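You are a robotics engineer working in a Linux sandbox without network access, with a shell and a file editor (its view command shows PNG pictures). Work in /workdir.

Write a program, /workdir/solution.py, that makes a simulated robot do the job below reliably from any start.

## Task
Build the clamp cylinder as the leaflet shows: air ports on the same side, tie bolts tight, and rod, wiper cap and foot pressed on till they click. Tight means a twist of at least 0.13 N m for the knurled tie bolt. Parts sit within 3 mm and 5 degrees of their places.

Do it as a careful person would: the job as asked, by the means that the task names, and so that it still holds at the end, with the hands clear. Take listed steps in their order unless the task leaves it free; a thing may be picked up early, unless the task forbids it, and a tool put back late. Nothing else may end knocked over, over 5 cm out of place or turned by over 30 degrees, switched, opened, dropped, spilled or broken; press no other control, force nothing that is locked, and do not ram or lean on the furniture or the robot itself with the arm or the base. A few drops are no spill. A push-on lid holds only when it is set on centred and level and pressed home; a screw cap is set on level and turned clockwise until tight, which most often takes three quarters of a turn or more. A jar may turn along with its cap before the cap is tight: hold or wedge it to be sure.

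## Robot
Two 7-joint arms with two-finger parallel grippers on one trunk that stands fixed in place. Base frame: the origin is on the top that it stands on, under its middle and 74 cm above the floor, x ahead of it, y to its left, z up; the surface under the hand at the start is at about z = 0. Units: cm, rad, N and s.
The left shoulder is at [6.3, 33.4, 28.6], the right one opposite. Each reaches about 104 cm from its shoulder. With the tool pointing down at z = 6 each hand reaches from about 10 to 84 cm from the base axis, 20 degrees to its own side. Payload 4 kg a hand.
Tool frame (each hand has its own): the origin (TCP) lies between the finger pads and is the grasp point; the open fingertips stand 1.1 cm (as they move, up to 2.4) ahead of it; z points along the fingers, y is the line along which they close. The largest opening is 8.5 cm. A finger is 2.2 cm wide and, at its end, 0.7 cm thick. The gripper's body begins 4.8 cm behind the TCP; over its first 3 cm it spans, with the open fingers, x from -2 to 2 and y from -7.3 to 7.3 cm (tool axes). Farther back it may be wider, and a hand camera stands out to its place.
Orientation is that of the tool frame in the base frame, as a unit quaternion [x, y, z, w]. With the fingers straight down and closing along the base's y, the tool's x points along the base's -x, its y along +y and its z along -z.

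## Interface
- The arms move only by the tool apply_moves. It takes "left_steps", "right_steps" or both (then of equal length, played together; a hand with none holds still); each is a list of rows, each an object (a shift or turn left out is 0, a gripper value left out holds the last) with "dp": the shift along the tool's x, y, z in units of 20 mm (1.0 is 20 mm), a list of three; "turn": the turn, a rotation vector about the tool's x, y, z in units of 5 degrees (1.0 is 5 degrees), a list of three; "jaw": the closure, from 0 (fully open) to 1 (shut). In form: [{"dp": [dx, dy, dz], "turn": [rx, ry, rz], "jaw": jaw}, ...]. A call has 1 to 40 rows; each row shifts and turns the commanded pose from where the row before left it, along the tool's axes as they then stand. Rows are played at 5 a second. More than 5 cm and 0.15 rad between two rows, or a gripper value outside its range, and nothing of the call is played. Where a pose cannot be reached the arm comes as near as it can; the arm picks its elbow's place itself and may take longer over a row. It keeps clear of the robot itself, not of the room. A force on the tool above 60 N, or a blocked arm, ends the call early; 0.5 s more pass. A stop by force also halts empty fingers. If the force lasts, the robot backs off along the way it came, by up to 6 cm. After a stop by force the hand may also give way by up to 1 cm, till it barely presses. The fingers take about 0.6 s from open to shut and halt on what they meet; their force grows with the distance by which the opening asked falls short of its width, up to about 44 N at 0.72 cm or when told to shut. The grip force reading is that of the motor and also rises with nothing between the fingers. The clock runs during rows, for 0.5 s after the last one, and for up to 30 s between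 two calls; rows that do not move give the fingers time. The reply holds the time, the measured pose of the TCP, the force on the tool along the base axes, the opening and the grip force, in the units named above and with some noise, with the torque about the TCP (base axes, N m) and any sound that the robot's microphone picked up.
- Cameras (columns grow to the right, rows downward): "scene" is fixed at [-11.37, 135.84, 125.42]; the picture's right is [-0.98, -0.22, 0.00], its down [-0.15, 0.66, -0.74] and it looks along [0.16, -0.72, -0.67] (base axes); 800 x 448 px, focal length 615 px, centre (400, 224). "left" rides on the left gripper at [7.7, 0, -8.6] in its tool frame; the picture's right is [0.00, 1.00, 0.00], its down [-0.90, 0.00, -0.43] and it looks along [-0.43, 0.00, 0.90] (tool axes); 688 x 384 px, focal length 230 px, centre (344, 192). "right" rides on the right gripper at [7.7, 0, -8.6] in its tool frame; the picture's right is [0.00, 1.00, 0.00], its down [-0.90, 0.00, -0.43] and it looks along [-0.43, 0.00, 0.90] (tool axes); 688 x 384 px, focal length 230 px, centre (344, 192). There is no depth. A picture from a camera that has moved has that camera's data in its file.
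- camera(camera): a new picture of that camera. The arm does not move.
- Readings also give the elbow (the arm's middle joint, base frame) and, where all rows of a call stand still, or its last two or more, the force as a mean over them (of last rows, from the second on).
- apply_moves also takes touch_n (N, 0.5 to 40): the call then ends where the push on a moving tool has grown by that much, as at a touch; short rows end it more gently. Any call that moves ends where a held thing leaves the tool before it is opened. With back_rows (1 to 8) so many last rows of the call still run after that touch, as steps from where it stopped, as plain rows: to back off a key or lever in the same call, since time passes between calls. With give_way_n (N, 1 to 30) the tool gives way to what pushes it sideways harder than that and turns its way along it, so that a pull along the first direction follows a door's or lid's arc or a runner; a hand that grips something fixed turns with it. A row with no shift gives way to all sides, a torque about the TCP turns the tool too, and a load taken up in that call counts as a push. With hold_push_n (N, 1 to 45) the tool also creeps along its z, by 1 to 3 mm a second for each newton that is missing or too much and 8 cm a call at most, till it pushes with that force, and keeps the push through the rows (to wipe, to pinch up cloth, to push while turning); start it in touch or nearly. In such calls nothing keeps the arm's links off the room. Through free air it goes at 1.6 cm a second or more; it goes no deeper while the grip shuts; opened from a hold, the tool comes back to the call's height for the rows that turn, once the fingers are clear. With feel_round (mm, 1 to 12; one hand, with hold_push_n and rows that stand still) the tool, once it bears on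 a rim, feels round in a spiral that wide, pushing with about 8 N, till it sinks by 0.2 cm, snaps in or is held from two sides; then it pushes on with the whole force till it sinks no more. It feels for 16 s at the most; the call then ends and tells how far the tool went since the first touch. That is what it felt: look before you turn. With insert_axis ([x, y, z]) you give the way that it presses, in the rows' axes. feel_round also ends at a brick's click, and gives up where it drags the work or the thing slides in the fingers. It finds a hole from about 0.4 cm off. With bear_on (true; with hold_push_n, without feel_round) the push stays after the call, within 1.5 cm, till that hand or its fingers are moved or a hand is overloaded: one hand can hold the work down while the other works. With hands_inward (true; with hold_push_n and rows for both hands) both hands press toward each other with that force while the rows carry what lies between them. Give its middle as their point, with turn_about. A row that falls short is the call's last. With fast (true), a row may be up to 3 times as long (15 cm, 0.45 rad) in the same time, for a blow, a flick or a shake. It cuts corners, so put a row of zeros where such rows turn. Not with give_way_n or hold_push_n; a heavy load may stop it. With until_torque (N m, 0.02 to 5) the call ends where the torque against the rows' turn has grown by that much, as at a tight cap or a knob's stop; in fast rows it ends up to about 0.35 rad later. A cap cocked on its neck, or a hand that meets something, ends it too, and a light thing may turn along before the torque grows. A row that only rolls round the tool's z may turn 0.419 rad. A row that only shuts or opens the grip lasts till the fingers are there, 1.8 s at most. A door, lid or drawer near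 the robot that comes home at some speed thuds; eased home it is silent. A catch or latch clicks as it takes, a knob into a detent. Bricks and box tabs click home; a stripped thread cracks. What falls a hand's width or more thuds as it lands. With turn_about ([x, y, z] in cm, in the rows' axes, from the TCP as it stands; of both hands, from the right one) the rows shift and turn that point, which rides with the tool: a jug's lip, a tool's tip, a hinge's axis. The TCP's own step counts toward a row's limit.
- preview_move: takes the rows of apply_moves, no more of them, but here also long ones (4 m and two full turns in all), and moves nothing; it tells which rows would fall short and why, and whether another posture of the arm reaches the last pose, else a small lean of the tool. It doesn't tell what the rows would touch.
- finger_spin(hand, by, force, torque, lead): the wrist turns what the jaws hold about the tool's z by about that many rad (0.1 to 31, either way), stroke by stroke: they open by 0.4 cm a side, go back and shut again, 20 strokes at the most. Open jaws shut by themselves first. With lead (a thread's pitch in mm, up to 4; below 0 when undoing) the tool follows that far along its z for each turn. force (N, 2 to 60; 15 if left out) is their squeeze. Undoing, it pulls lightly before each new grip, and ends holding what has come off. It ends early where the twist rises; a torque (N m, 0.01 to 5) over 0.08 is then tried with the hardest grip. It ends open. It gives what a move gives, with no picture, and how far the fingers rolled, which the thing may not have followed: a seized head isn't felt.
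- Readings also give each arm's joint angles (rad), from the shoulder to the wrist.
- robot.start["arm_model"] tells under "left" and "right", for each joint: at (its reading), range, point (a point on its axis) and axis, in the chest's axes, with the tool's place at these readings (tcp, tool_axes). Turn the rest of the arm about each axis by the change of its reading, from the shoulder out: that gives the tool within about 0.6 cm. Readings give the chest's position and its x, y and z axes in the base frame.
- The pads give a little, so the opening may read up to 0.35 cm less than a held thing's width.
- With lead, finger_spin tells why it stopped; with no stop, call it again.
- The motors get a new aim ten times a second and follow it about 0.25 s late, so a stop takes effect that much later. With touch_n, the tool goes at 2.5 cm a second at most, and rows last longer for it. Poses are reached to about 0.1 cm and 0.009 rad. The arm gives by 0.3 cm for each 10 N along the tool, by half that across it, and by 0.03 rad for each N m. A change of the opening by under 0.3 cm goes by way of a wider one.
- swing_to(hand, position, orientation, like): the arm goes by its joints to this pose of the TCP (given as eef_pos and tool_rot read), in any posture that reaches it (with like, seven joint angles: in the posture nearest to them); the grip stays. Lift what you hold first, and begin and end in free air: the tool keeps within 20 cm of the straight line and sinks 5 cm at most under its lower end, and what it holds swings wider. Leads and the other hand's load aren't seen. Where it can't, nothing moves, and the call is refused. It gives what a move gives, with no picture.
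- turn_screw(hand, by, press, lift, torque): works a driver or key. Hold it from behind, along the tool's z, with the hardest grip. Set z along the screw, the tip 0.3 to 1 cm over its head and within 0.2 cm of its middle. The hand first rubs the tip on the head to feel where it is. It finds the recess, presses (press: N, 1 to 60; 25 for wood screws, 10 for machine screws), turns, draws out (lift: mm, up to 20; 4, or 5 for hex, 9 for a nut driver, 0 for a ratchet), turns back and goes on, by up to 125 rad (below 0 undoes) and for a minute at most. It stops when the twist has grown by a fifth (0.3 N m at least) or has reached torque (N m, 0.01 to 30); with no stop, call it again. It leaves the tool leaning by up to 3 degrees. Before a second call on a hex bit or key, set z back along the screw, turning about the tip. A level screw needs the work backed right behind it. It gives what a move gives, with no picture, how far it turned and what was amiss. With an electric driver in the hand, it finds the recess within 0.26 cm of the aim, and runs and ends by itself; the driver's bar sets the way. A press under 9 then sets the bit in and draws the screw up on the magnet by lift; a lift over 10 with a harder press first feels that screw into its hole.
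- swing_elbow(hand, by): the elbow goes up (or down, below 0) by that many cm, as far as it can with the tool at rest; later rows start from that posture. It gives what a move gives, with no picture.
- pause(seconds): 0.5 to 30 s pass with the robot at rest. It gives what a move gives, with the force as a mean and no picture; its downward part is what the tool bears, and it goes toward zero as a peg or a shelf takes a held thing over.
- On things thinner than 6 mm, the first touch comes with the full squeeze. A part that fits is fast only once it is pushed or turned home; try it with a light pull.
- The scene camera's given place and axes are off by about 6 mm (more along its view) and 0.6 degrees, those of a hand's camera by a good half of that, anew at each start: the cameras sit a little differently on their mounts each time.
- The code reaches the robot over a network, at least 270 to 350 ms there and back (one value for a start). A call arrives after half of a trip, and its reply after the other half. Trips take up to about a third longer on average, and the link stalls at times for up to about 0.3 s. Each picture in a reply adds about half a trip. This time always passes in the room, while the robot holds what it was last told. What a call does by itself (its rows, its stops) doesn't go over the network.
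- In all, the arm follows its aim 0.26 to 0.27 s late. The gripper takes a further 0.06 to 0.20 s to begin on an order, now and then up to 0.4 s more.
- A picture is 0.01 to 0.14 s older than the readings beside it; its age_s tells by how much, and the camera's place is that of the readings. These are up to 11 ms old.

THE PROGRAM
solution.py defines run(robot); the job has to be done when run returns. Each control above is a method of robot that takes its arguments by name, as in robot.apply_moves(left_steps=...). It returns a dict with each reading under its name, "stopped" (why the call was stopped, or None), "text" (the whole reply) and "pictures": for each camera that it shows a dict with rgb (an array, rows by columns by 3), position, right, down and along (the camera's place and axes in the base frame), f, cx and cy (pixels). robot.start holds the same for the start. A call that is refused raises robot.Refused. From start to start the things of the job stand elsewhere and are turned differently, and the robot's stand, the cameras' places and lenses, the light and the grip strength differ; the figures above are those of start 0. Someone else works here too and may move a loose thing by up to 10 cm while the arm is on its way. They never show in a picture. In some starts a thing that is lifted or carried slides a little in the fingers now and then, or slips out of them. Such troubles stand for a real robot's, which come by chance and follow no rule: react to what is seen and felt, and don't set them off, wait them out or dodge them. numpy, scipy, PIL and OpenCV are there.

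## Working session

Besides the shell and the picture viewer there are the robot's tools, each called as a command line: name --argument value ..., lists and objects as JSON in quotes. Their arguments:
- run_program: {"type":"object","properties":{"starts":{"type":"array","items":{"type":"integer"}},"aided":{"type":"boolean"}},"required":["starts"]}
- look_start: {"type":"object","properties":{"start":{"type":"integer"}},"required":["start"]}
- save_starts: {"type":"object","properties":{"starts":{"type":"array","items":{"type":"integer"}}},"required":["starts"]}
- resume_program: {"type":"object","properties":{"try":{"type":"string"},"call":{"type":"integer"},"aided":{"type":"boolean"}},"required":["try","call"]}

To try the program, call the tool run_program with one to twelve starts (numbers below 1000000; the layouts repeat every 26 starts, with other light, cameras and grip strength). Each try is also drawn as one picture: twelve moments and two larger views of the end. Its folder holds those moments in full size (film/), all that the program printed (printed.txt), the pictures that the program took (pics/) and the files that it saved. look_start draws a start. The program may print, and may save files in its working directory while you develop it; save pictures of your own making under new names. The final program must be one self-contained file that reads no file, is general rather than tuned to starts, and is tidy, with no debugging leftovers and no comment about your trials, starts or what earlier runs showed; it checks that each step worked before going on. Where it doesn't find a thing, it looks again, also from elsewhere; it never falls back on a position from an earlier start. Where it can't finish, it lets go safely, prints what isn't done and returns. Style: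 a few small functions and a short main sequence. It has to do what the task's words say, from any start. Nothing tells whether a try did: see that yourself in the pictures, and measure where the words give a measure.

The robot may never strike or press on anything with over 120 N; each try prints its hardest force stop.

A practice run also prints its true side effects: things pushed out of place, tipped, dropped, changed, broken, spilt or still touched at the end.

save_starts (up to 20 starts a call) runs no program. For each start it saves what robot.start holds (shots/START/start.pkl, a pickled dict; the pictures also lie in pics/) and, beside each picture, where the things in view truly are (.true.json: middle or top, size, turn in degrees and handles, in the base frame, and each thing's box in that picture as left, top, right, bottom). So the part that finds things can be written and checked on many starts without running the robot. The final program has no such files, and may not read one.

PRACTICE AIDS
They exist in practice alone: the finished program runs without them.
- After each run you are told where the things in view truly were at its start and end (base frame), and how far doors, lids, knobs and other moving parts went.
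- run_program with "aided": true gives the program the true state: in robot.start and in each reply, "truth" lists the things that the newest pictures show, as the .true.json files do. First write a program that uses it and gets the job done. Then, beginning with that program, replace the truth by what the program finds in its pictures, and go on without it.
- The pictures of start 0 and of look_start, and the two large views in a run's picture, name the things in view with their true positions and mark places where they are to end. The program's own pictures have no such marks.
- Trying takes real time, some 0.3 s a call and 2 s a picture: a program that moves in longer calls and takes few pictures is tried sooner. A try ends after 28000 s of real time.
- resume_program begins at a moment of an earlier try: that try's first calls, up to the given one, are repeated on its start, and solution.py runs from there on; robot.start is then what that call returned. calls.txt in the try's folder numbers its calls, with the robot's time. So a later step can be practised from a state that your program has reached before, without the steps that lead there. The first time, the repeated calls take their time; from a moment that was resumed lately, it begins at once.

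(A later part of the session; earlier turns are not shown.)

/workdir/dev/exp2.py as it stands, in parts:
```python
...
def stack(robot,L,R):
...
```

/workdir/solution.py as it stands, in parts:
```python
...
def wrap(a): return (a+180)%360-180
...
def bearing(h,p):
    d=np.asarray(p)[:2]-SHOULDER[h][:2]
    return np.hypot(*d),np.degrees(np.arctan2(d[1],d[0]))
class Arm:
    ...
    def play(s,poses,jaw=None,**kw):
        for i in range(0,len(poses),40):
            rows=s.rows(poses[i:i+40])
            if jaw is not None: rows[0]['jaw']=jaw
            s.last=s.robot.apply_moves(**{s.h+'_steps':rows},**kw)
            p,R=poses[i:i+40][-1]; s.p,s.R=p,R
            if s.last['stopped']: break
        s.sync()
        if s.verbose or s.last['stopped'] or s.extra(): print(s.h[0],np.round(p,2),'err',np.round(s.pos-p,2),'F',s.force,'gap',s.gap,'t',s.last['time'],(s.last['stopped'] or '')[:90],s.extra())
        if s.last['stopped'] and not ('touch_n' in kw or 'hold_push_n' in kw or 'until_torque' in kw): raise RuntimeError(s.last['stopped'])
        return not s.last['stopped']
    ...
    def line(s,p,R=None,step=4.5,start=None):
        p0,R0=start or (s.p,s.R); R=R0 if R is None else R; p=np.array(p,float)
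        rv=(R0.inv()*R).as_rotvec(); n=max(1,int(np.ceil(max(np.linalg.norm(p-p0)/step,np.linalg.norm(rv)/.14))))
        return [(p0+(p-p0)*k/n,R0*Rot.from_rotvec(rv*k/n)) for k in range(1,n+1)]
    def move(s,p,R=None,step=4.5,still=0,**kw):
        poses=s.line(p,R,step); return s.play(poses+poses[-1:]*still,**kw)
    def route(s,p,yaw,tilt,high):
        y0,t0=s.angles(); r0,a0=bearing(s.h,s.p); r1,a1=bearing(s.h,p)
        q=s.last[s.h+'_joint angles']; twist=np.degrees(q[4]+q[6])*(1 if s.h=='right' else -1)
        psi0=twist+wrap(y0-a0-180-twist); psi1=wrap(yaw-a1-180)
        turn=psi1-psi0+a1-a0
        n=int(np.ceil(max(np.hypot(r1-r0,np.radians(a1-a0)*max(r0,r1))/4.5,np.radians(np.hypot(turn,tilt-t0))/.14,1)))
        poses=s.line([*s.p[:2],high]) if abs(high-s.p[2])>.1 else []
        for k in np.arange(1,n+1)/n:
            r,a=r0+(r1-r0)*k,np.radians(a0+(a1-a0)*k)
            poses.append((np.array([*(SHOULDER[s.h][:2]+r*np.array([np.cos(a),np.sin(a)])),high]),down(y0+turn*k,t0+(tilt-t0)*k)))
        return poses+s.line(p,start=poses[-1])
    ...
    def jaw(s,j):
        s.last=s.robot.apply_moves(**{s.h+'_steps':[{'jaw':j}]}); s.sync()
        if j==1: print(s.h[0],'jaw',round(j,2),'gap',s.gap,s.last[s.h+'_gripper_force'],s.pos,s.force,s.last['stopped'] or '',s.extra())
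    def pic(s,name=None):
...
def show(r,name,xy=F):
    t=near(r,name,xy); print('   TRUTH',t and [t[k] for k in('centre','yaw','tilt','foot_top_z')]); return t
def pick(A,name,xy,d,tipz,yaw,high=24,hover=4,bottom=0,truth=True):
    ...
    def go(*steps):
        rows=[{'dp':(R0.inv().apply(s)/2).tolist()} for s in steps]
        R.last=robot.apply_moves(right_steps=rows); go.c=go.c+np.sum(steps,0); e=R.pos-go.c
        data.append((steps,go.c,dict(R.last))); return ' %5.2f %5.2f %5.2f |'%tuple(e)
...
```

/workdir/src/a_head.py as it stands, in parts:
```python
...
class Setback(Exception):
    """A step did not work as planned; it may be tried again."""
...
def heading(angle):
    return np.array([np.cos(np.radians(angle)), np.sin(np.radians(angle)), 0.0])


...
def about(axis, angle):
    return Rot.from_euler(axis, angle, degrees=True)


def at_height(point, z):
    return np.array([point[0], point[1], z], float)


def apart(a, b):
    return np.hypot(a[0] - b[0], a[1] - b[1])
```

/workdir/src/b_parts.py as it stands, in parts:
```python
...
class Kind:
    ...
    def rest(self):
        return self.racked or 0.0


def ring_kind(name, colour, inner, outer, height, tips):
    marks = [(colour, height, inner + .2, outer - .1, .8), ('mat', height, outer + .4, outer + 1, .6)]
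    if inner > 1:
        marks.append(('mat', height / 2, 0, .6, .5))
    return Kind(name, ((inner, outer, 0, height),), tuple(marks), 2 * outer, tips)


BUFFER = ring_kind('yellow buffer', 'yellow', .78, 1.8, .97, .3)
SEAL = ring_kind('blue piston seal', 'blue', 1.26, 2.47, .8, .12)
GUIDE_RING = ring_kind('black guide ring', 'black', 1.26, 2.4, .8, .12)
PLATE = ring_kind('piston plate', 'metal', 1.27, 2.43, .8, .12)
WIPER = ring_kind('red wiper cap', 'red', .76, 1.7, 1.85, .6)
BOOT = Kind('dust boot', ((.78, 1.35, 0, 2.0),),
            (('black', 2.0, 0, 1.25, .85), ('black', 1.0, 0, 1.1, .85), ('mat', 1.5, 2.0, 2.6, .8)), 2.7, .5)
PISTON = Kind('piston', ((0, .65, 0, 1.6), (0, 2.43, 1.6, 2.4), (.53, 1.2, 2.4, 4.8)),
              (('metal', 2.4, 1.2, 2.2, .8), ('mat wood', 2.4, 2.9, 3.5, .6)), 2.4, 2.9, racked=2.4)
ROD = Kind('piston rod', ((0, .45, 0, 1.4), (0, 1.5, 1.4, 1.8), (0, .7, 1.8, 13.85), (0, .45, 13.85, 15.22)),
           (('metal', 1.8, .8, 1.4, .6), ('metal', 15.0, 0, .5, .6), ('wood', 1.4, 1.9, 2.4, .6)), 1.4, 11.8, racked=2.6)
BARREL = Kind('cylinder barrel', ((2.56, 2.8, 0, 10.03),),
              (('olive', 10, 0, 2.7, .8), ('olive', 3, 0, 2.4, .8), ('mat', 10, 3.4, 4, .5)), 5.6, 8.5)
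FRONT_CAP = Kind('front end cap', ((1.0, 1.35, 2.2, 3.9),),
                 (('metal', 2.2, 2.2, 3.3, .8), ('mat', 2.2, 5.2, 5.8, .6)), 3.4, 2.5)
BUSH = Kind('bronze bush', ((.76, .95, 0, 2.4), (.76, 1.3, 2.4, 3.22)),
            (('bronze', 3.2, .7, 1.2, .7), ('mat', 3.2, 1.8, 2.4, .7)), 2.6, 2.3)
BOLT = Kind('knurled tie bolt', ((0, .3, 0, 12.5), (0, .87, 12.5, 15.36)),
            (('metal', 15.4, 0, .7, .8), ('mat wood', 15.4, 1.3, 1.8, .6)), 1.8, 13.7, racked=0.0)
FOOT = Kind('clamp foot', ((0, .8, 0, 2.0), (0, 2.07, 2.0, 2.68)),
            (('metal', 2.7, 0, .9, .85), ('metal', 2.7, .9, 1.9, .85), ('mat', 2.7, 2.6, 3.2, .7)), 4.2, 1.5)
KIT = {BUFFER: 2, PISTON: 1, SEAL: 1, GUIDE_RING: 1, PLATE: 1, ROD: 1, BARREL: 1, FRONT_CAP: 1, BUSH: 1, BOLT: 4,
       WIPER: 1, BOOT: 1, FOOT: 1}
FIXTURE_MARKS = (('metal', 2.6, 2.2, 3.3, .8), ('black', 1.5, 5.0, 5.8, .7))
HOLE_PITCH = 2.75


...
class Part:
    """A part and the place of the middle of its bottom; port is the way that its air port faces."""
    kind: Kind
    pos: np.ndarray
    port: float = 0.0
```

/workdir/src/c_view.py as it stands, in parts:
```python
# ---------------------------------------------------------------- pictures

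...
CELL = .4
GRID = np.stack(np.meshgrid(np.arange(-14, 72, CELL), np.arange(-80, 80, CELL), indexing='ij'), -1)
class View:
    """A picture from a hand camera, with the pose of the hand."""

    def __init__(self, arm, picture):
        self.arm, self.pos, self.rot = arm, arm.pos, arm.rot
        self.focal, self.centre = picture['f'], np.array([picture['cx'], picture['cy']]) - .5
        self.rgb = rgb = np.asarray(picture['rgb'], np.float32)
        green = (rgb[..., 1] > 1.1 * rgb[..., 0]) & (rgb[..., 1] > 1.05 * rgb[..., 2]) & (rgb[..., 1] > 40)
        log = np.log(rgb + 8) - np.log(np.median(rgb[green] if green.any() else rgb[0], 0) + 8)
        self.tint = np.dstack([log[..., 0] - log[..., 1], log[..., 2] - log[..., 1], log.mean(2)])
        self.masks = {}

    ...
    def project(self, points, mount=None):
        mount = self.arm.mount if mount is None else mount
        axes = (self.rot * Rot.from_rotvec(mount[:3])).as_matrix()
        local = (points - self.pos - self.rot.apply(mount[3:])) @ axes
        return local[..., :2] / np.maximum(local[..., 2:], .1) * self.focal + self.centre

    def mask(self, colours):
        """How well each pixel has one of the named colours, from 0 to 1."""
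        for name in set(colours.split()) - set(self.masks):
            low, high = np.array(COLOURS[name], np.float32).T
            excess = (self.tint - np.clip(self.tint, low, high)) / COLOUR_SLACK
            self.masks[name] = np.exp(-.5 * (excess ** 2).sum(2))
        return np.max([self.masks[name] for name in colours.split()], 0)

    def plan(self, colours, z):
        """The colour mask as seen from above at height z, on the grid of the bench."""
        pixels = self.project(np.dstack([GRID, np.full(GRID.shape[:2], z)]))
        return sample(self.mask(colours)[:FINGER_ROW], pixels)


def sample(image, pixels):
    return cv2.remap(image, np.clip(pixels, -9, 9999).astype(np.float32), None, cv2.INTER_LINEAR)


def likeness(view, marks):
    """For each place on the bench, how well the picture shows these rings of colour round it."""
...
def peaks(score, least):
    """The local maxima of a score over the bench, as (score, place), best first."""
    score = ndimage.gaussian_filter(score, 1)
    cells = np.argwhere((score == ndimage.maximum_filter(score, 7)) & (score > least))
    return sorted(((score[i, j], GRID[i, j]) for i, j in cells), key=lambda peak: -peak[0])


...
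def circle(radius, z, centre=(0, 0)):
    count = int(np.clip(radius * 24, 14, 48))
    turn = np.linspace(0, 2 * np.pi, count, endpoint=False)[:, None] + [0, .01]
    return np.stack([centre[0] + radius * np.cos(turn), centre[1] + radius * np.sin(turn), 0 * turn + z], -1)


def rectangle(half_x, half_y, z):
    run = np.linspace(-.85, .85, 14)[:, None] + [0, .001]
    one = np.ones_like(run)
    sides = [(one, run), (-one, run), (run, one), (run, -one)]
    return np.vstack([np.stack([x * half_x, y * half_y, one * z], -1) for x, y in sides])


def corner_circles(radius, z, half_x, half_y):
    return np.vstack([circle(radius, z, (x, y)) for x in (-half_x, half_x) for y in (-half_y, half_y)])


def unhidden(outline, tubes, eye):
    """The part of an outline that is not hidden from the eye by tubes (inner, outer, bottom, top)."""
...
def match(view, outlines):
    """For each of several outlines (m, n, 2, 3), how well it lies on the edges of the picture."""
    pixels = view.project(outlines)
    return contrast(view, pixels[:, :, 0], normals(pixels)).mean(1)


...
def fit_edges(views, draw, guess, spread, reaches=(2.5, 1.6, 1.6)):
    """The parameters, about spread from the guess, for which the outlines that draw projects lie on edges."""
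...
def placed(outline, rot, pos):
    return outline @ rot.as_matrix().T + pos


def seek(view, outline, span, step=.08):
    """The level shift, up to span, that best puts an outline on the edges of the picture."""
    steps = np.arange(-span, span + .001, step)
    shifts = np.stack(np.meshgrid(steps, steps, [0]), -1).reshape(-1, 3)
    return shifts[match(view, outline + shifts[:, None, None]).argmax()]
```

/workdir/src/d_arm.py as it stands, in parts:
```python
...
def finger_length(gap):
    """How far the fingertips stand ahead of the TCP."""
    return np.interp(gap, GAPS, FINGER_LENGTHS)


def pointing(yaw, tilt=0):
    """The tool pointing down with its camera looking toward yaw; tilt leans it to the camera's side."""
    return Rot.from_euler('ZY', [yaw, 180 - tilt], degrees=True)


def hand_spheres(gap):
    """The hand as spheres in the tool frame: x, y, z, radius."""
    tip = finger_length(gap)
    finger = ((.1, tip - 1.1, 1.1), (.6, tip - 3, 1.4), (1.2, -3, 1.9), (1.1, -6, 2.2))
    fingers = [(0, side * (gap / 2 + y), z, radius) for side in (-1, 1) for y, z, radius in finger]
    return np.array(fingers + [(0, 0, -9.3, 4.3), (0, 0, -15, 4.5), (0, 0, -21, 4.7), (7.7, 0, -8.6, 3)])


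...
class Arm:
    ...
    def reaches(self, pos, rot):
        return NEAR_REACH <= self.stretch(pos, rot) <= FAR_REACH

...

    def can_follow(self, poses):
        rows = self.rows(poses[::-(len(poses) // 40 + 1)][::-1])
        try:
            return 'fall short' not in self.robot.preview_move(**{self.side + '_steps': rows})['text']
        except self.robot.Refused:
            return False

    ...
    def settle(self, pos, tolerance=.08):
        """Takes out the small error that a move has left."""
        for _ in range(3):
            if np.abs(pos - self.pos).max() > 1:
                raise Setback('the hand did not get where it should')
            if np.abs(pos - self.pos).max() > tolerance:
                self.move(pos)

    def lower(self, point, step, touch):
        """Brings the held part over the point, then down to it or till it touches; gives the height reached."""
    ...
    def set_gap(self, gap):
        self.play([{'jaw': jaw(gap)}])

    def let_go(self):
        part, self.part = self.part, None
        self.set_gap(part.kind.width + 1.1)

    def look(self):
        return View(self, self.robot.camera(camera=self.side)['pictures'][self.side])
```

View /workdir/tmp/a.png

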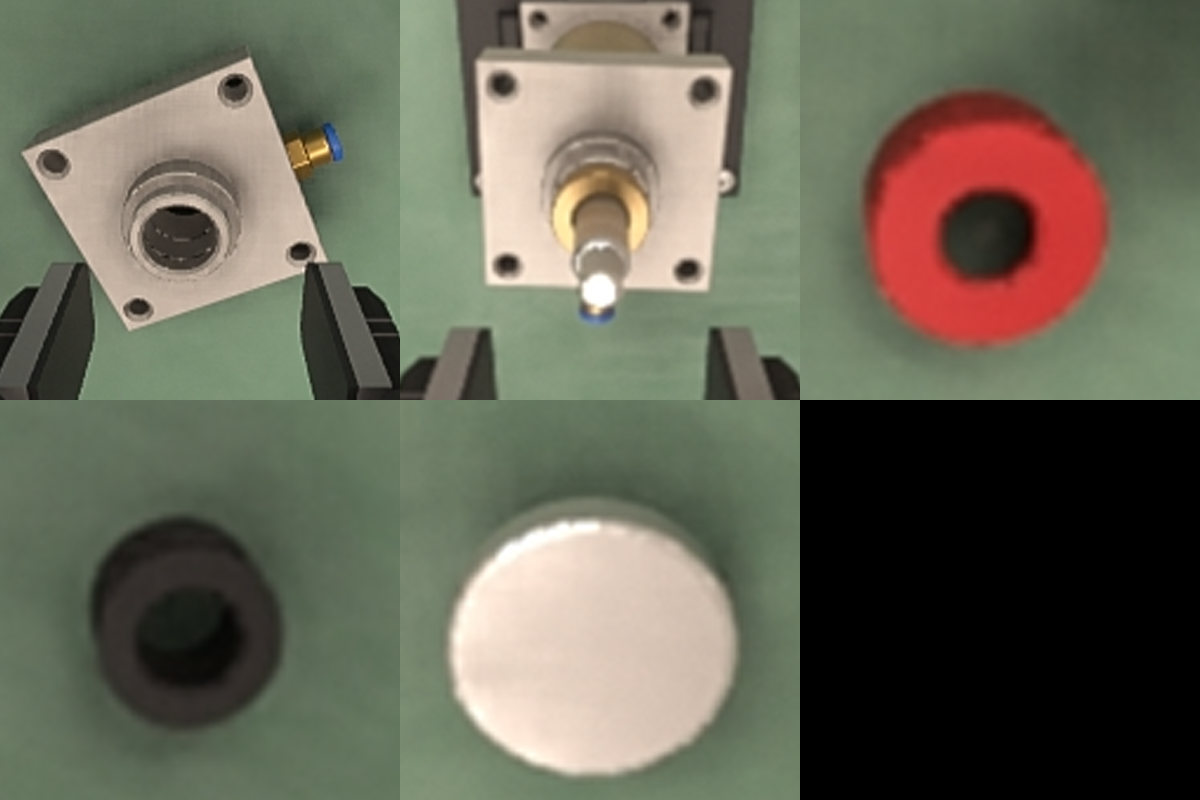

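```bash
cd /workdir; cat >> src/c_view.py <<'E'
# ---------------------------------------------------------------- finding parts

FIXTURE_OUTLINE = np.vstack([rectangle(3.5, 3.5, 2.6), rectangle(6, 6.6, .7), corner_circles(.565, .92, 5.1, 5.7)])
CAP_OUTLINE = np.vstack([rectangle(3.5, 3.5, 2.2), corner_circles(.42, 2.2, HOLE_PITCH, HOLE_PITCH)])


def agreed(views, marks):
    """The likeness on which the best two views agree."""
    scores = np.sort([likeness(view, marks) for view in views], 0)
    return np.sqrt(scores[-1] * scores[-2])


def square_pose(view, outline, pos, span):
    """The place and turn, near pos, at which an outline with corners best lies on the picture's edges."""
    poses = [(pos + seek(view, placed(outline, about('z', yaw), pos), span, span / 5), yaw) for yaw in range(0, 180, 3)]
    return poses[match(view, np.array([placed(outline, about('z', yaw), pos) for pos, yaw in poses])).argmax()]


def port_side(views, pos, yaw):
    """Of the four sides of an end cap, the one with the air port: a brass nipple with a blue collar."""
    def shows(colours, radius, side):
        points = pos + 1.6 * UP + radius * heading(side) + np.linspace(-.3, .3, 5)[:, None] * heading(side + 90)
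        return sum(sample(view.mask(colours), view.project(points[None])).mean() for view in views)

    return max(yaw + np.arange(0, 360, 90), key=lambda side: shows('blue', 4.85, side) * (shows('yellow', 4.2, side) + .2))


def outline_of(part, eye):
    """The edges of a part that can be seen from the eye, about its own bottom."""
    if part.kind is FRONT_CAP:
        return placed(CAP_OUTLINE, about('z', part.port), 0)
    edges = [circle(radius, z) for inner, outer, bottom, top in part.kind.tubes
             for radius, z in ((outer, top), (outer, bottom), (inner, top)) if radius and z + part.pos[2] > part.kind.sunk]
    return unhidden(np.vstack(edges), part.kind.tubes, eye - part.pos)


def refine(view, part, span):
    """Moves a part's place, by up to span, to where the picture shows its edges; tells how well they fit."""
    outline = outline_of(part, view.eye)
    start = part.pos + seek(view, outline + part.pos, span)

    def shape(x):
        return placed(outline, about('z', x[2]), [x[0], x[1], start[2]])

    spread = np.array([.2, .2, 3 if part.kind is FRONT_CAP else .01])
    x = fit_edges([view], lambda x: [view.project(shape(x))], np.r_[start[:2], 0], spread)
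    part.pos, part.port = at_height(x, start[2]), part.port + x[2]
    return match(view, shape(x)[None])[0]


def locate(view, part, others, span):
    """Finds a part in a picture within span of where it was, and tells whether it is there."""
    for score, place in sorted(peaks(likeness(view, part.kind.marks_at_rest), .45),
                               key=lambda peak: apart(peak[1], part.pos) / 20 - peak[0]):
        if apart(place, part.pos) < span and all(apart(place, other.pos) > other.kind.radius + 1 for other in others):
            part.pos = at_height(place, part.kind.rest)
            if part.kind is FRONT_CAP:
                part.pos, yaw = square_pose(view, CAP_OUTLINE, part.pos, .6)
                part.port = port_side([view], part.pos, yaw)
            refine(view, part, .64)
            return True
    return False


def calibrate(views, centre, yaw):
    """Fits the fixture's place and turn, and with them the cameras' places on the hands."""
    arms = list({view.arm: None for view in views})

    def draw(x):
        outline = placed(FIXTURE_OUTLINE, about('z', x[2]), at_height(x, 0))
        return [view.project(outline, x[3:].reshape(-1, 6)[arms.index(view.arm)]) for view in views]

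    guess = np.r_[centre[:2], yaw, np.ravel([arm.mount for arm in arms])]
    spread = np.array([1, 1, 3] + [.01, .01, .01, .4, .4, .6] * len(arms))
    x = fit_edges(views, draw, guess, spread, (8, 6, 5, 4, 3, 2, 1.6, 1.6))
    for arm, mount in zip(arms, x[3:].reshape(-1, 6)):
        arm.mount = mount
    return at_height(x, 0), x[2]


E
python3 - <<'E'
p='/workdir/src/b_parts.py'; s=open(p).read()
s=s.replace('''        return self.racked or 0.0
''','''        return self.racked or 0.0

    @property
    def sunk(self):
        """The height below which it is hidden where it waits."""
        return -1 if self.racked is None else RACK_TOP - .1

    @property
    def marks_at_rest(self):
        return [(colours, z + self.rest, *ring) for colours, z, *ring in self.marks]
''')
s=s.replace("HOLE_PITCH = 2.75","HOLE_PITCH = 2.75\nRACK_TOP = 4.0")
s=s.replace("1.8, .97, .3)","1.8, .97, .4)").replace("2.6, 2.3)","2.6, 2.55)").replace("1.8, 13.7, racked","1.8, 13.9, racked")
s=s.replace('''    port: float = 0.0
''','''    port: float = 0.0

    @property
    def posts(self):
        """The room that it takes, as upright posts: x, y, radius, top."""
        tubes = [(tube[1], tube[3]) for tube in self.kind.tubes] + [(5.1, 2.2)] * (self.kind is FRONT_CAP)
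        return [(*self.pos[:2], radius, self.pos[2] + top) for radius, top in tubes]

''')
open(p,'w').write(s)
E
cat > src/e_bench.py <<'E'
# ---------------------------------------------------------------- the bench

LOOKOUTS = ((46, 33), (46, 12), (32, 12), (18, 13), (32, 33))
LOOKOUT_HEIGHT = 36
ROBOT_POSTS = ((6.3, 33.4, 5, 99), (6.3, -33.4, 5, 99), (0, 0, 5.5, 11), (0, 0, 3, 99))
SIDE_ROOM, HEAD_ROOM = 2.0, 1.5


def spread_out(cells, radius):
    return ndimage.distance_transform_edt(~cells) * CELL <= radius


def broad(cells, radius):
    """The patches of cells that are broad enough to hold a disc."""
    return spread_out(~spread_out(~cells, radius), radius)


def cell_posts(cells, top):
    every = np.s_[::4, ::4]
    return np.dstack([GRID, np.full(cells.shape, 2 * CELL), np.broadcast_to(top, cells.shape)])[every][cells[every]]


def level_room(centres, posts):
    return np.linalg.norm(centres[:, None, :2] - posts[:, :2], axis=2) - posts[:, 2]


def crowding(posts, gap, pos, rot):
    """How badly the hand in this pose comes near to things; 0 where it has room."""
    spheres = hand_spheres(gap)
    centres = pos + rot.apply(spheres[:, :3])
    posts = posts[level_room(centres[-1:], posts)[0] < 25]
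    room = np.hypot(level_room(centres, posts).clip(0), (centres[:, 2:] - posts[:, 3]).clip(0)) - spheres[:, 3:]
    return ((SIDE_ROOM - room).clip(0) ** 2).sum()


class Bench:
    """What is known of the bench: the fixture, the loose and the fitted parts, and whatever else stands there."""

    def __init__(self, robot):
        readings = dict(robot.start)
        self.arms = [Arm(robot, side, readings) for side in ('left', 'right')]
        self.loose, self.fitted = [], []
        self.centre = self.port = None
        self.clutter = self.rack = np.zeros((0, 4))

    def posts(self, but=None):
        parts = [post for part in self.loose + self.fitted if part is not but for post in part.posts]
        fixture = [(*self.centre[:2], 8.5, 1), (*self.centre[:2], 5, 3)] if self.centre is not None else []
        return np.vstack([self.clutter, self.rack, *parts, *fixture])

    def missing(self):
        kinds = [part.kind for part in self.loose + self.fitted]
        return [kind for kind, count in KIT.items() if kinds.count(kind) < count]

    # ---- moving about

    def route(self, arm, pos, yaw, tilt=0):
        """The poses that take the hand over everything to pos, or to as near above it as there is room."""
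        spheres, posts = hand_spheres(arm.gap), self.posts(but=arm.part)
        if arm.part:
            spheres = np.vstack([spheres, (*arm.hold - [0, 0, arm.part.kind.radius], arm.part.kind.radius)])
        arc, needs, floors = arm.arc(pos, yaw, tilt), [], []
        tallest = max([RACK_TOP] + [part.kind.height for part in self.loose if part.kind.racked is None])
        for place, rot in arc:
            centres = place + rot.apply(spheres[:, :3])
            lows = centres[:, 2] - spheres[:, 3] - HEAD_ROOM
            near = level_room(centres, posts) < spheres[:, 3:] + SIDE_ROOM
            needs.append(((near * posts[:, 3]).max(1, initial=0) - lows).max())
            floors.append(tallest - lows.min())
        end = max(pos[2], needs[-1])
        heights = np.maximum(ndimage.maximum_filter1d(needs, 3), floors if apart(arm.pos, pos) > 3 else 0)
        heights[[0, -1]] = np.maximum(heights[[0, -1]], [arm.pos[2], end])
        heights = np.minimum(np.maximum.accumulate(heights), np.maximum.accumulate(heights[::-1])[::-1])
        corners = [(arm.pos, arm.rot)]
        for (place, rot), z, need in zip(arc, heights, needs):
            options = sorted(np.arange(need, 60, .5), key=lambda option: abs(option - z))
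            z = next((option for option in [z] + options if arm.reaches(at_height(place, option), rot)), z)
            corners.append((at_height(place, z), rot))
        corners.append((at_height(pos, end), arc[-1][1]))
        return [pose for start, stop in zip(corners, corners[1:]) for pose in line(start, stop)]

    def travel(self, arm, pos, yaw, tilt=0):
        for _ in range(2):
            poses = self.route(arm, pos, yaw, tilt)
            arm.aim = pointing(yaw, tilt)
            arm.play(arm.rows(poses))
            if np.linalg.norm(arm.pos - poses[-1][0]) < .8 and (arm.aim.inv() * arm.rot).magnitude() < .05:
                return
        raise Setback(f'the {arm.side} hand could not get where it should')

    def park(self, arm):
        """Takes a hand out of the way, as far to its own side as there is bench."""
        spots = [at_height(arm.shoulder + 28 * heading(arm.outward * azimuth), 34) for azimuth in (50, 35, 20, 10, 0)]
        spot = next((spot for spot in spots if level_room(spot[None], self.clutter).min(initial=99) > 14), spots[-1])
        if np.linalg.norm(arm.pos - spot) > 5:
            self.travel(arm, spot, bearing(spot - arm.shoulder) + 180)

    def make_way(self, arm):
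        self.park(self.arms[arm is self.arms[0]])

    # ---- looking round

    def look_from(self, arm, lookouts):
        views = []
        for pos, yaw in lookouts:
            if arm.can_follow(self.route(arm, pos, yaw)):
                self.travel(arm, pos, yaw)
                views.append(arm.look())
        return views

    def look_over(self):
        """Pictures of the whole bench from above."""
        views = []
        for arm in sorted(self.arms, key=lambda arm: arm.pos[1] * arm.outward):
            self.travel(arm, np.array([46, 33 * arm.outward, LOOKOUT_HEIGHT]), 180)
        for arm in self.arms:
            views += self.look_from(arm, [(np.array([x, y * arm.outward, LOOKOUT_HEIGHT]), 180) for x, y in LOOKOUTS])
        return views

    def look_round_bases(self):
        """Pictures of what the robot itself hides from above."""
        views = []
        for arm in self.arms:
            self.make_way(arm)
            for azimuth in arm.outward * np.array([-60, 45, 90]):
                pos = at_height(arm.shoulder + 22 * heading(azimuth), 30)
                if azimuth * arm.outward < 0 or level_room(pos[None], self.clutter).min(initial=99) > 12:
                    views += self.look_from(arm, [(pos, azimuth + 180)])
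        return views

    def look_at_fixture(self):
        """Close pictures of the fixture, by each hand from three sides."""
        views = []
        for arm in self.arms[::-1]:
            self.make_way(arm)
            yaws = bearing(self.centre - arm.shoulder) + 180 + np.array([-80, 0, 80])
            views += self.look_from(arm, [(self.centre + side * heading(yaw + 90) + z * UP, yaw)
                                          for yaw, side, z in zip(yaws, (-3, 0, 3), (10, 17, 10))])
        return views

    def take_stock(self, views):
        """Works out from the pictures where the loose parts, the rack and other things stand."""
        fixture = np.linalg.norm(GRID - self.centre[:2], axis=2) < 8.5
        bare = np.max([view.plan('mat', 0) for view in views], 0) > .4
        clutter = broad(~ndimage.binary_opening(bare, iterations=2) & ~fixture, 5.5)
        rows = np.arange(len(GRID))[:, None]
        depth = (rows - np.maximum.accumulate(rows * ~clutter)) * CELL
        wood = agreed(views, [('wood', RACK_TOP, 0, .8, .7)]) > .6
        rack = spread_out(wood & ~clutter, .8)
        self.clutter, self.rack = cell_posts(clutter, np.minimum(2 + 2.5 * depth, 27)), cell_posts(rack, RACK_TOP)
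        self.loose, sightings = [], []
        for kind in self.missing():
            room = ~(clutter | rack | fixture) if kind.racked is None else spread_out(rack, 2)
            sightings += [(*peak, kind) for peak in peaks(agreed(views, kind.marks_at_rest) * room, .42)]
        for score, place, kind in sorted(sightings, key=lambda sighting: -sighting[0]):
            if kind in self.missing() and all(apart(place, part.pos) > kind.radius + part.kind.radius for part in self.loose):
                self.loose.append(Part(kind, at_height(place, kind.rest)))

    def survey(self):
        """Finds the fixture, if it is not known yet, and all parts that are still to be fitted."""
        views = self.look_over()
        if self.centre is None:
            sightings = peaks(agreed(views, FIXTURE_MARKS), .5)
            if not sightings:
                raise Setback('the fixture was not found')
            self.centre = at_height(sightings[0][1], 0)
            self.take_stock(views)
            close = self.look_at_fixture()
            self.centre, yaw = calibrate(close + views, *square_pose(close[1], FIXTURE_OUTLINE, self.centre, 1.2))
            self.port = port_side(close, self.centre, yaw)
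        self.take_stock(views)
        if self.missing():
            self.take_stock(views + self.look_round_bases())


E
cat > src/f_steps.py <<'E'
# ---------------------------------------------------------------- handling parts

@dataclass(frozen=True)
class Step:
    """One step of the leaflet. Heights are those of the part's bottom over the bench."""
    kind: Kind
    gates: tuple            # where it has to enter something on its way down
    seat: float
    release: float = None   # where the hand has to let it slide, as the rod would meet the palm
    press: float = None     # opening of the fingers that press it home
    corner: float = None    # direction of a bolt's hole, from the air port


ROD_TOP, ROD_SHOULDER = 20.7, 19.3
STROKE = 96
OPEN_ROOM = 1.6


def axis_of(bench, step):
    return bench.centre + (0 if step.corner is None else HOLE_PITCH * np.sqrt(2) * heading(bench.port + step.corner))


def grip_pose(part, yaw, tilt):
    """Where the TCP stands to grip a part."""
    tips = part.pos + (part.kind.tips + np.sin(np.radians(tilt)) * (part.kind.tips < 1)) * UP
    return tips - pointing(yaw, tilt).apply([0, 0, finger_length(part.kind.width)])


def awkwardness(arm, posts, gap, pos, yaw, tilt=0, sweep=0):
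    """The cost of a pose of the hand, which may then turn by sweep either way; infinite where it can't be had."""
    winding = abs(arm.winding(pos, yaw)) + sweep
    if winding > WRIST_RANGE or not arm.reaches(pos, pointing(yaw, tilt)):
        return np.inf
    return crowding(posts, gap, pos, pointing(yaw, tilt)) + (winding / WRIST_RANGE) ** 2 + apart(pos, arm.shoulder) / 30


def fitting_yaw(bench, arm, step, turn=None):
    """The best yaw for the hand that fits a part, and its cost. turn is the hand's yaw less the part's port."""
    kind, axis = step.kind, axis_of(bench, step)
    yaws, sweep = np.arange(0, 360, 15), 0
    if step.corner is not None:
        yaws, sweep = step.corner + np.array([0, 180]), STROKE / 2
    elif kind is FRONT_CAP:
        yaws = np.array([turn])
    lift, posts = kind.tips + finger_length(kind.width), np.vstack([bench.posts(but=arm.part), ROBOT_POSTS])
    if not arm.reaches(at_height(axis, max(step.gates[0], ROD_TOP * (sweep > 0)) + HEAD_ROOM + lift), pointing(0)):
        return 0, np.inf
    pos = at_height(axis, (step.release or step.seat) + lift)
    costs = {yaw: awkwardness(arm, posts, kind.width + 1.1, pos, yaw, 0, sweep) + abs(wrap(yaw - arm.yaw)) / 400
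             for yaw in bench.port + yaws}
    return min(costs.items(), key=lambda item: item[1])


def grips(bench, part, step):
    """The ways to grip a part for a step, best first, as (arm, yaw, tilt)."""
    posts, costs = np.vstack([bench.posts(but=part), ROBOT_POSTS]), {}
    for arm in bench.arms:
        fitting = None if part.kind is FRONT_CAP else fitting_yaw(bench, arm, step)[1]
        for yaw in range(0, 360, 10):
            upright = fitting or fitting_yaw(bench, arm, step, yaw - part.port)[1]
            for tilt in (0, 10, 18, 25, 31, 37) if part.kind.racked is None else (0,):
                cost = awkwardness(arm, posts, part.kind.width + OPEN_ROOM, grip_pose(part, yaw, tilt), yaw, tilt)
                cost += (8 + tilt / 5 if tilt else upright) + min(abs(wrap(yaw - arm.yaw)), 10) / 30
                costs[arm, yaw, tilt] = cost + min(apart(arm.pos, part.pos), 20) / 40
    return sorted((grip for grip in costs if costs[grip] < np.inf), key=costs.get)


def hover_pose(part, yaw, tilt):
    back = part.kind.height - part.kind.tips + part.kind.radius + 3
    return grip_pose(part, yaw, tilt) - pointing(yaw, tilt).apply([0, 0, back])


def choose_grip(bench, part, step):
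    """The best grip that the robot can get to."""
    refused = []
    for arm, yaw, tilt in grips(bench, part, step):
        if any(arm is other and tilt == leaning and abs(wrap(yaw - turn)) < 25 for other, turn, leaning in refused):
            continue
        bench.make_way(arm)
        poses = bench.route(arm, hover_pose(part, yaw, tilt), yaw, tilt)
        if arm.can_follow(poses + line(poses[-1], (grip_pose(part, yaw, tilt), pointing(yaw, tilt)))):
            return arm, yaw, tilt
        refused.append((arm, yaw, tilt))
    raise Setback(f'the {part.kind.name} is out of reach')


def approach(bench, part, step):
    """Brings a hand over the part, following it if it is not where it was; gives the arm, its yaw and its tilt."""
    others = [other for other in bench.loose if other is not part]
    for _ in range(5):
        arm, yaw, tilt = grip = choose_grip(bench, part, step)
        expected = part.pos
        bench.travel(arm, hover_pose(part, yaw, tilt), yaw, tilt)
        if locate(arm.look(), part, others, 2.5):
            if apart(part.pos, expected) < 1.2 and (part.kind is not FRONT_CAP or grip in grips(bench, part, step)[:6]):
                return grip
            continue
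        bench.travel(arm, at_height(part.pos, part.pos[2] + part.kind.height + 24), yaw, tilt)
        if not locate(arm.look(), part, others, 14):
            break
    bench.loose.remove(part)
    raise Setback(f'the {part.kind.name} is not where it was seen')


def pick_up(bench, part, step):
    """Grips a part and lifts it; gives the arm that holds it."""
    arm, yaw, tilt = approach(bench, part, step)
    kind, hover, pos = part.kind, arm.pos, grip_pose(part, yaw, tilt)
    if arm.move(pos + .15 * UP, .5, gap=kind.width + OPEN_ROOM, touch_n=6):
        arm.settle(pos)
        arm.set_gap(0)
    if abs(arm.gap - kind.width) > .45:
        arm.set_gap(kind.width + OPEN_ROOM)
        arm.move(hover)
        raise Setback(f'the fingers missed the {kind.name}')
    arm.part, arm.hold = part, arm.rot.inv().apply(part.pos - arm.pos) * [1, 0, 1]
    part.port -= arm.yaw
    arm.move(at_height(arm.pos, arm.pos[2] + 6), 2) if not tilt else arm.move(hover, 2)
    return arm


def put_down(bench, arm):
    """Sets the held part down on a free spot of the bench that is easy to reach."""
    part, tilt = arm.part, round(arm.tilt)
    posts = np.vstack([bench.posts(but=part), ROBOT_POSTS])

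    def cost(spot, yaw):
        room = min(level_room(spot[None], posts).min() - part.kind.radius, 7)
        pos = spot - pointing(yaw, tilt).apply(arm.hold)
        return awkwardness(arm, posts, part.kind.width + 1.1, pos, yaw, tilt) + (7 - room) ** 2 + apart(spot, part.pos) / 30

    spot, yaw = min(((at_height(arm.shoulder + radius * heading(azimuth), 0), azimuth + 180 + turn)
                     for radius in range(29, 48, 3) for azimuth in range(-70, 71, 5) for turn in (-40, 0, 40)),
                    key=lambda option: cost(*option))
    bench.travel(arm, spot + 2 * UP - pointing(yaw, tilt).apply(arm.hold), yaw, tilt)
    arm.lower(spot - .5 * UP, .25, 4)
    part.pos, part.port = spot, part.port + arm.yaw
    arm.let_go()
    arm.move(arm.pos - arm.aim.apply([0, 0, 6]))


def take(bench, step):
    """Takes up a part for a step in an upright grip; gives the arm that holds it."""
    if all(part.kind is not step.kind for part in bench.loose):
        bench.survey()
    parts = [part for part in bench.loose if part.kind is step.kind]
    if not parts:
        raise Setback(f'the {step.kind.name} was not found')
    part = min(parts, key=lambda part: apart(part.pos, bench.centre))
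    for _ in range(3):
        arm = pick_up(bench, part, step)
        if abs(arm.tilt) < 3:
            return arm
        put_down(bench, arm)
    raise Setback(f'no upright grip on the {step.kind.name}')


def feel_in(arm, axis, z, depth, span):
    """Lowers the held part through a gate at height z by light touches, shifting it till it goes in."""
    steps = np.arange(-span, span + .001, .02)
    shifts = np.stack(np.meshgrid(steps, steps, [0]), -1).reshape(-1, 3)
    chance = 1 / (1 + (shifts ** 2).sum(1) / .1 ** 2)
    if arm.bottom[2] > z + .7:
        arm.lower(at_height(axis, z + .4), .5, 5)
    for _ in range(24):
        aim = axis + shifts[chance.argmax()]
        if arm.lower(at_height(aim, z - depth - .2), .15, 3.5) < z - depth + .15:
            return aim
        for tried in aim, arm.bottom:
            chance *= 1 - .6 * np.exp(-np.linalg.norm((axis + shifts - tried)[:, :2], axis=1) ** 2 / (2 * .07 ** 2))
        arm.move(arm.pos + .35 * UP)
    raise Setback(f'the {arm.part.kind.name} would not go in')


def insert(bench, arm, step):
    """Carries the held part to the fixture, lowers it through its gates to its seat and lets go."""
    part, axis = arm.part, axis_of(bench, step)
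    yaw = fitting_yaw(bench, arm, step, -part.port)[0]
    bench.travel(arm, at_height(axis, step.gates[0] + HEAD_ROOM) - pointing(yaw).apply(arm.hold), yaw)
    end, aim = step.release or step.seat, axis
    for gate in step.gates:
        aim = feel_in(arm, axis, gate, min(.5, gate - end), .3)
    if arm.lower(at_height(aim, end - (0 if step.release else .3)), .3, 5) > end + .3:
        feel_in(arm, aim, arm.bottom[2], arm.bottom[2] - end - .15, .15)
    part.pos, part.port = at_height(axis, step.seat), bench.port
    bench.loose.remove(part)
    bench.fitted.append(part)
    arm.let_go()


def press_home(bench, arm, step):
    """Presses a part down with the fingertips till it clicks."""
    top = at_height(bench.centre, step.seat + step.kind.height + finger_length(step.press))
    arm.move(top + 1.6 * UP)
    arm.set_gap(step.press)
    for force in (18, 28, 38):
        arm.move(top - 1.5 * UP, .2, touch_n=force)
        arm.move(top + 1.2 * UP)
        if arm.clicked:
            return
    raise Setback(f'the {step.kind.name} did not click')


def strokes(arm, count):
    """Runs a bolt down with the fingers, stroke by stroke."""
    yaw, pos = arm.yaw, arm.pos
    turn = [{'turn': [0, 0, STROKE / 20]}] * 4
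    back = [{'turn': [0, 0, -STROKE / 20]}] * 4
    for done in range(0, count, 3):
        arm.play(([{'jaw': jaw(BOLT.width - .4)}] + turn + [{'jaw': jaw(2.5)}] + back) * min(3, count - done))
        arm.move(pos)


def run_down(bench, arm, step):
    arm.aim = pointing(round((arm.yaw - bench.port) / 45) * 45 + bench.port + STROKE / 2)
    arm.move(at_height(axis_of(bench, step), 16.4 + finger_length(BOLT.width)), gap=2.5)
    strokes(arm, 18)


def tighten(bench, step):
    """Turns a bolt till the twist is enough; gives the angle that took."""
    arm = min(bench.arms, key=lambda arm: fitting_yaw(bench, arm, step)[1] + min(apart(arm.pos, bench.centre), 20) / 10)
    yaw, pos = fitting_yaw(bench, arm, step)[0], at_height(axis_of(bench, step), 16.3 + finger_length(BOLT.width))
    bench.make_way(arm)
    arm.set_gap(2.8)
    bench.travel(arm, pos + 2 * UP, yaw)
    if not arm.move(pos, .5, touch_n=6):
        raise Setback('the fingers met something at a tie bolt')
    turned = 0
    for _ in range(12):
        arm.aim = pointing(yaw + STROKE / 2)
        arm.move(pos)
        arm.set_gap(0)
        tight = not arm.play([{'turn': [0, 0, STROKE / 100]}] * 20, until_torque=.16)
        turned += wrap(yaw + STROKE / 2 - arm.yaw)
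        arm.set_gap(2.5)
        if tight:
            arm.aim = pointing(arm.yaw)
            return turned
    raise Setback('a tie bolt does not get tight')


def fit(bench, step):
    arm = take(bench, step)
    arm.clicked = False
    insert(bench, arm, step)
    if step.press is not None:
        press_home(bench, arm, step)
    if step.corner is not None:
        run_down(bench, arm, step)


E
cat > src/g_main.py <<'E'
# ---------------------------------------------------------------- the job

INSIDE = (Step(BUFFER, (3.0,), 2.6),
          Step(PISTON, (3.6,), 2.0),
          Step(SEAL, (6.8,), 4.4),
          Step(GUIDE_RING, (6.8,), 5.2),
          Step(PLATE, (6.8,), 6.0),
          Step(ROD, (6.8,), 5.5, press=0),
          Step(BUFFER, (ROD_TOP, ROD_SHOULDER), 7.3, release=14.3),
          Step(BARREL, (ROD_TOP, 6.8), 2.6, release=5.9),
          Step(FRONT_CAP, (ROD_TOP, ROD_SHOULDER, 12.6), 12.2),
          Step(BUSH, (ROD_TOP, ROD_SHOULDER, 16.1), 13.7))
BOLTS = tuple(Step(BOLT, (14.4, 2.6), 2.4, corner=corner) for corner in (45, 225, 135, 315))
OUTSIDE = (Step(WIPER, (ROD_TOP, ROD_SHOULDER, 16.9), 15.6, press=1.9),
           Step(BOOT, (ROD_TOP, ROD_SHOULDER), 17.2),
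           Step(FOOT, (ROD_TOP,), 19.4, press=0))


def persist(bench, action, *arguments):
    """Tries an action again after a setback."""
    for tries_left in (2, 1, 0):
        try:
            return action(bench, *arguments)
        except Setback as setback:
            print(setback)
            if not tries_left or any(arm.part for arm in bench.arms):
                raise


def run(robot):
    bench = Bench(robot)
    try:
        persist(bench, Bench.survey)
        for step in INSIDE + BOLTS:
            persist(bench, fit, step)
        for _ in range(2):
            for step in BOLTS:
                persist(bench, tighten, step)
        for step in OUTSIDE:
            persist(bench, fit, step)
        print('done')
    except Setback as setback:
        print('not done:', setback)
    for arm in bench.arms:
        bench.park(arm)
E
cat > dev/wrap.py <<'E'


# ================================================================ DEV WRAPPER
import pickle, time as _time, traceback, functools
np.set_printoptions(suppress=True, precision=2, linewidth=170)
_T = []; _LOG = []; _G = {}
def tr(*a):
    _T.append('%7.1f ' % _G['bench'].arms[0].readings['time'] + ' '.join(str(np.round(x, 2)) if isinstance(x, (float, np.ndarray)) else str(x) for x in a))
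def _truth(name, xy, z=None):
    T = [t for t in _G.get('truth', []) if t['name'] == name]
    return min(T, key=lambda t: apart(t['centre'], xy) + (0 if z is None else abs(t['foot_top_z'][0] - z))) if T else None
def _show(name, xy, z=None):
    t = _truth(name, xy, z)
    return t and 'TRUE d=%s z=%s yaw=%s tilt=%s' % (np.round(np.array(t['centre'][:2]) - xy[:2], 2), t['foot_top_z'], t['yaw'], t['tilt'])
def hook(owner, name):
    def deco(f):
        old = globals()[name] if owner is None else getattr(owner, name)
        new = lambda *a, **k: f(old, *a, **k)
        globals().__setitem__(name, new) if owner is None else setattr(owner, name, new)
    return deco
@hook(Bench, '__init__')
def _(old, s, robot): _G['bench'] = s; old(s, robot)
@hook(Arm, 'look')
def _(old, s, tag=None):
    import sys
    r = s.robot.camera(camera=s.side); _G['truth'] = r.get('truth', []); p = r['pictures'][s.side]
    tag = tag or sys._getframe(2).f_code.co_name
    _LOG.append(dict(tag=tag, side=s.side, pos=s.pos, quat=s.rot.as_quat(), gap=s.gap, mount=s.mount.copy(), truth=_G['truth'], time=s.readings['time'], kind=_G.get('kind'),
                     hold=s.hold if s.part else None, port=s.part.port if s.part else None, pic={k: p[k] for k in ('f', 'cx', 'cy')}))
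    return View(s, p)
@hook(Arm, 'play')
def _(old, s, rows, **k):
    try: return old(s, rows, **k)
    finally:
        r = s.readings; heard = r.pop('heard', None)
        if heard or (r['stopped'] and not ('touch_n' in k and 'touch' in r['stopped'])) or 'until_torque' in k:
            tr('   play', s.side, len(rows), k, s.pos, round(s.yaw, 1), 'gap', s.gap, r[s.side + '_gripper_force'], 'F', r[s.side + '_force'], 'Mz', r[s.side + '_moment'][2], heard or '', (r['stopped'] or '')[:70])
@hook(Arm, 'lower')
def _(old, s, point, step, touch):
    z = old(s, point, step, touch)
    tr('   lower', round(point[2], 2), '->', round(z, 2), 'aim', (point - _G.get('axis', point))[:2], 'at', (s.bottom - _G.get('axis', point))[:2], 'F', s.readings[s.side + '_force'], 'STOP' if s.readings['stopped'] else '')
    return z
@hook(Arm, 'can_follow')
def _(old, s, poses):
    ok = old(s, poses)
    if not ok: tr('   cannot', s.side, poses[-1][0], s.robot.preview_move(**{s.side + '_steps': s.rows(poses[::-(len(poses) // 40 + 1)][::-1])})['text'][:300].replace('\n', ' '))
    return ok
@hook(Bench, 'travel')
def _(old, s, arm, pos, yaw, tilt=0):
    try: old(s, arm, pos, yaw, tilt)
    except Setback: tr('   TRAVEL FAILED', arm.side, pos, yaw, tilt, 'at', arm.pos, round(arm.yaw), arm.readings[arm.side + '_joint angles']); raise
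    e = np.array(arm.readings[arm.side + '_elbow']) - arm.shoulder; w = arm.pos - arm.rot.apply([0, 0, 31]) - arm.shoulder
    side = np.cross(w / np.hypot(*w[:2]), e)[2]
    if abs(side) > 22: tr('   elbow aside', arm.side, round(side), arm.readings[arm.side + '_elbow'], pos)
@hook(Bench, 'take_stock')
def _(old, s, views):
    old(s, views); tr('stock', len(views), 'missing', [k.name for k in s.missing()], 'centre', s.centre, s.port)
@hook(None, 'locate')
def _(old, view, part, others, span):
    was = part.pos; ok = old(view, part, others, span)
    tr('  locate', part.kind.name, view.arm.side, round(view.arm.yaw), round(view.arm.tilt), ok, part.pos, 'moved', round(apart(was, part.pos), 1), round(part.port, 1) if part.kind is FRONT_CAP else '', _show(part.kind.name, part.pos))
    return ok
@hook(None, 'pick_up')
def _(old, bench, part, step):
    arm = old(bench, part, step); tr('  held', arm.side, 'gap', arm.gap, arm.readings[arm.side + '_gripper_force'], 'hold', arm.hold); return arm
@hook(None, 'feel_in')
def _(old, arm, axis, z, depth, span):
    if _G.pop('fresh', 0) and AIDED:
        arm.look('held'); tr('  over gate', round(arm.yaw), 'bottom z', round(arm.bottom[2], 2), _show(arm.part.kind.name, arm.bottom, arm.bottom[2]))
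    return old(arm, axis, z, depth, span)
@hook(None, 'fit')
def _(old, bench, step):
    _G.update(kind=step.kind.name, axis=axis_of(bench, step), fresh=1); tr('==', step.kind.name, step.corner or '')
    old(bench, step)
    if AIDED:
        arm = min(bench.arms, key=lambda a: apart(a.pos, bench.centre)); arm.move(at_height(arm.pos, max(arm.pos[2] + 5, 25 if step.seat > 6 and step.kind is not PLATE or step.kind in (BARREL, BOLT, ROD) else 0)))
        arm.look('after'); tr('  after', _show(step.kind.name, axis_of(bench, step), step.seat), _show(FRONT_CAP.name, bench.centre) if step.corner else '')
@hook(None, 'tighten')
def _(old, bench, step):
    t = old(bench, step); tr('== tightened', step.corner, round(t))
    if AIDED:
        arm = min(bench.arms, key=lambda a: apart(a.pos, bench.centre)); arm.look('tight'); tr('  after', _show(BOLT.name, axis_of(bench, step)), _show(FRONT_CAP.name, bench.centre))
    return t
_run = run
def print(*a):
    import builtins; builtins.print(*a); tr('PRINT', *a)
def run(robot):
    global AIDED
    AIDED = 'truth' in robot.start
    try: _run(robot)
    except Exception: print(traceback.format_exc()[-600:])
    finally:
        open('trace.txt', 'w').write('\n'.join(_T) + '\n'); b = _G['bench']
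        pickle.dump(dict(log=_LOG, centre=b.centre, port=b.port, mounts={a.side: a.mount for a in b.arms}), open('log2.pkl', 'wb'))
E
cat > dev/build.py <<'E'
import sys,glob
s=''.join(open(f).read() for f in sorted(glob.glob('/workdir/src/*.py')))
for extra in sys.argv[1:]: s+=open(f'/workdir/dev/{extra}.py').read()
compile(s,'solution.py','exec'); open('/workdir/solution.py','w').write(s); print(len(s.splitlines()),'lines')
E
python3 dev/build.py wrap; grep -n "fall short" -r runs/*/printed.txt | head -3
```

```text
1080 lines
runs/006_start0/printed.txt:2:{'stopped': None, 'text': 'left hand would fall short: row 1 (row 1: joint 4 at its end (1 is at the shoulder); short by 14.1 cm and 0.0 rad; no clear posture reaches the last pose from here; it does with the tool turned by [-0.367, 0.367, 0.0] rad about the base axes)', 'left hand would fall short': 'row 1 (row 1: joint 4 at its end (1 is at the shoulder); short by 14.1 cm and 0.0 rad; no clear posture reaches the last pose from here; it does with the tool turned by [-0.367, 0.367, 0.0] rad about the base axes)', 'pictures': {}}
```

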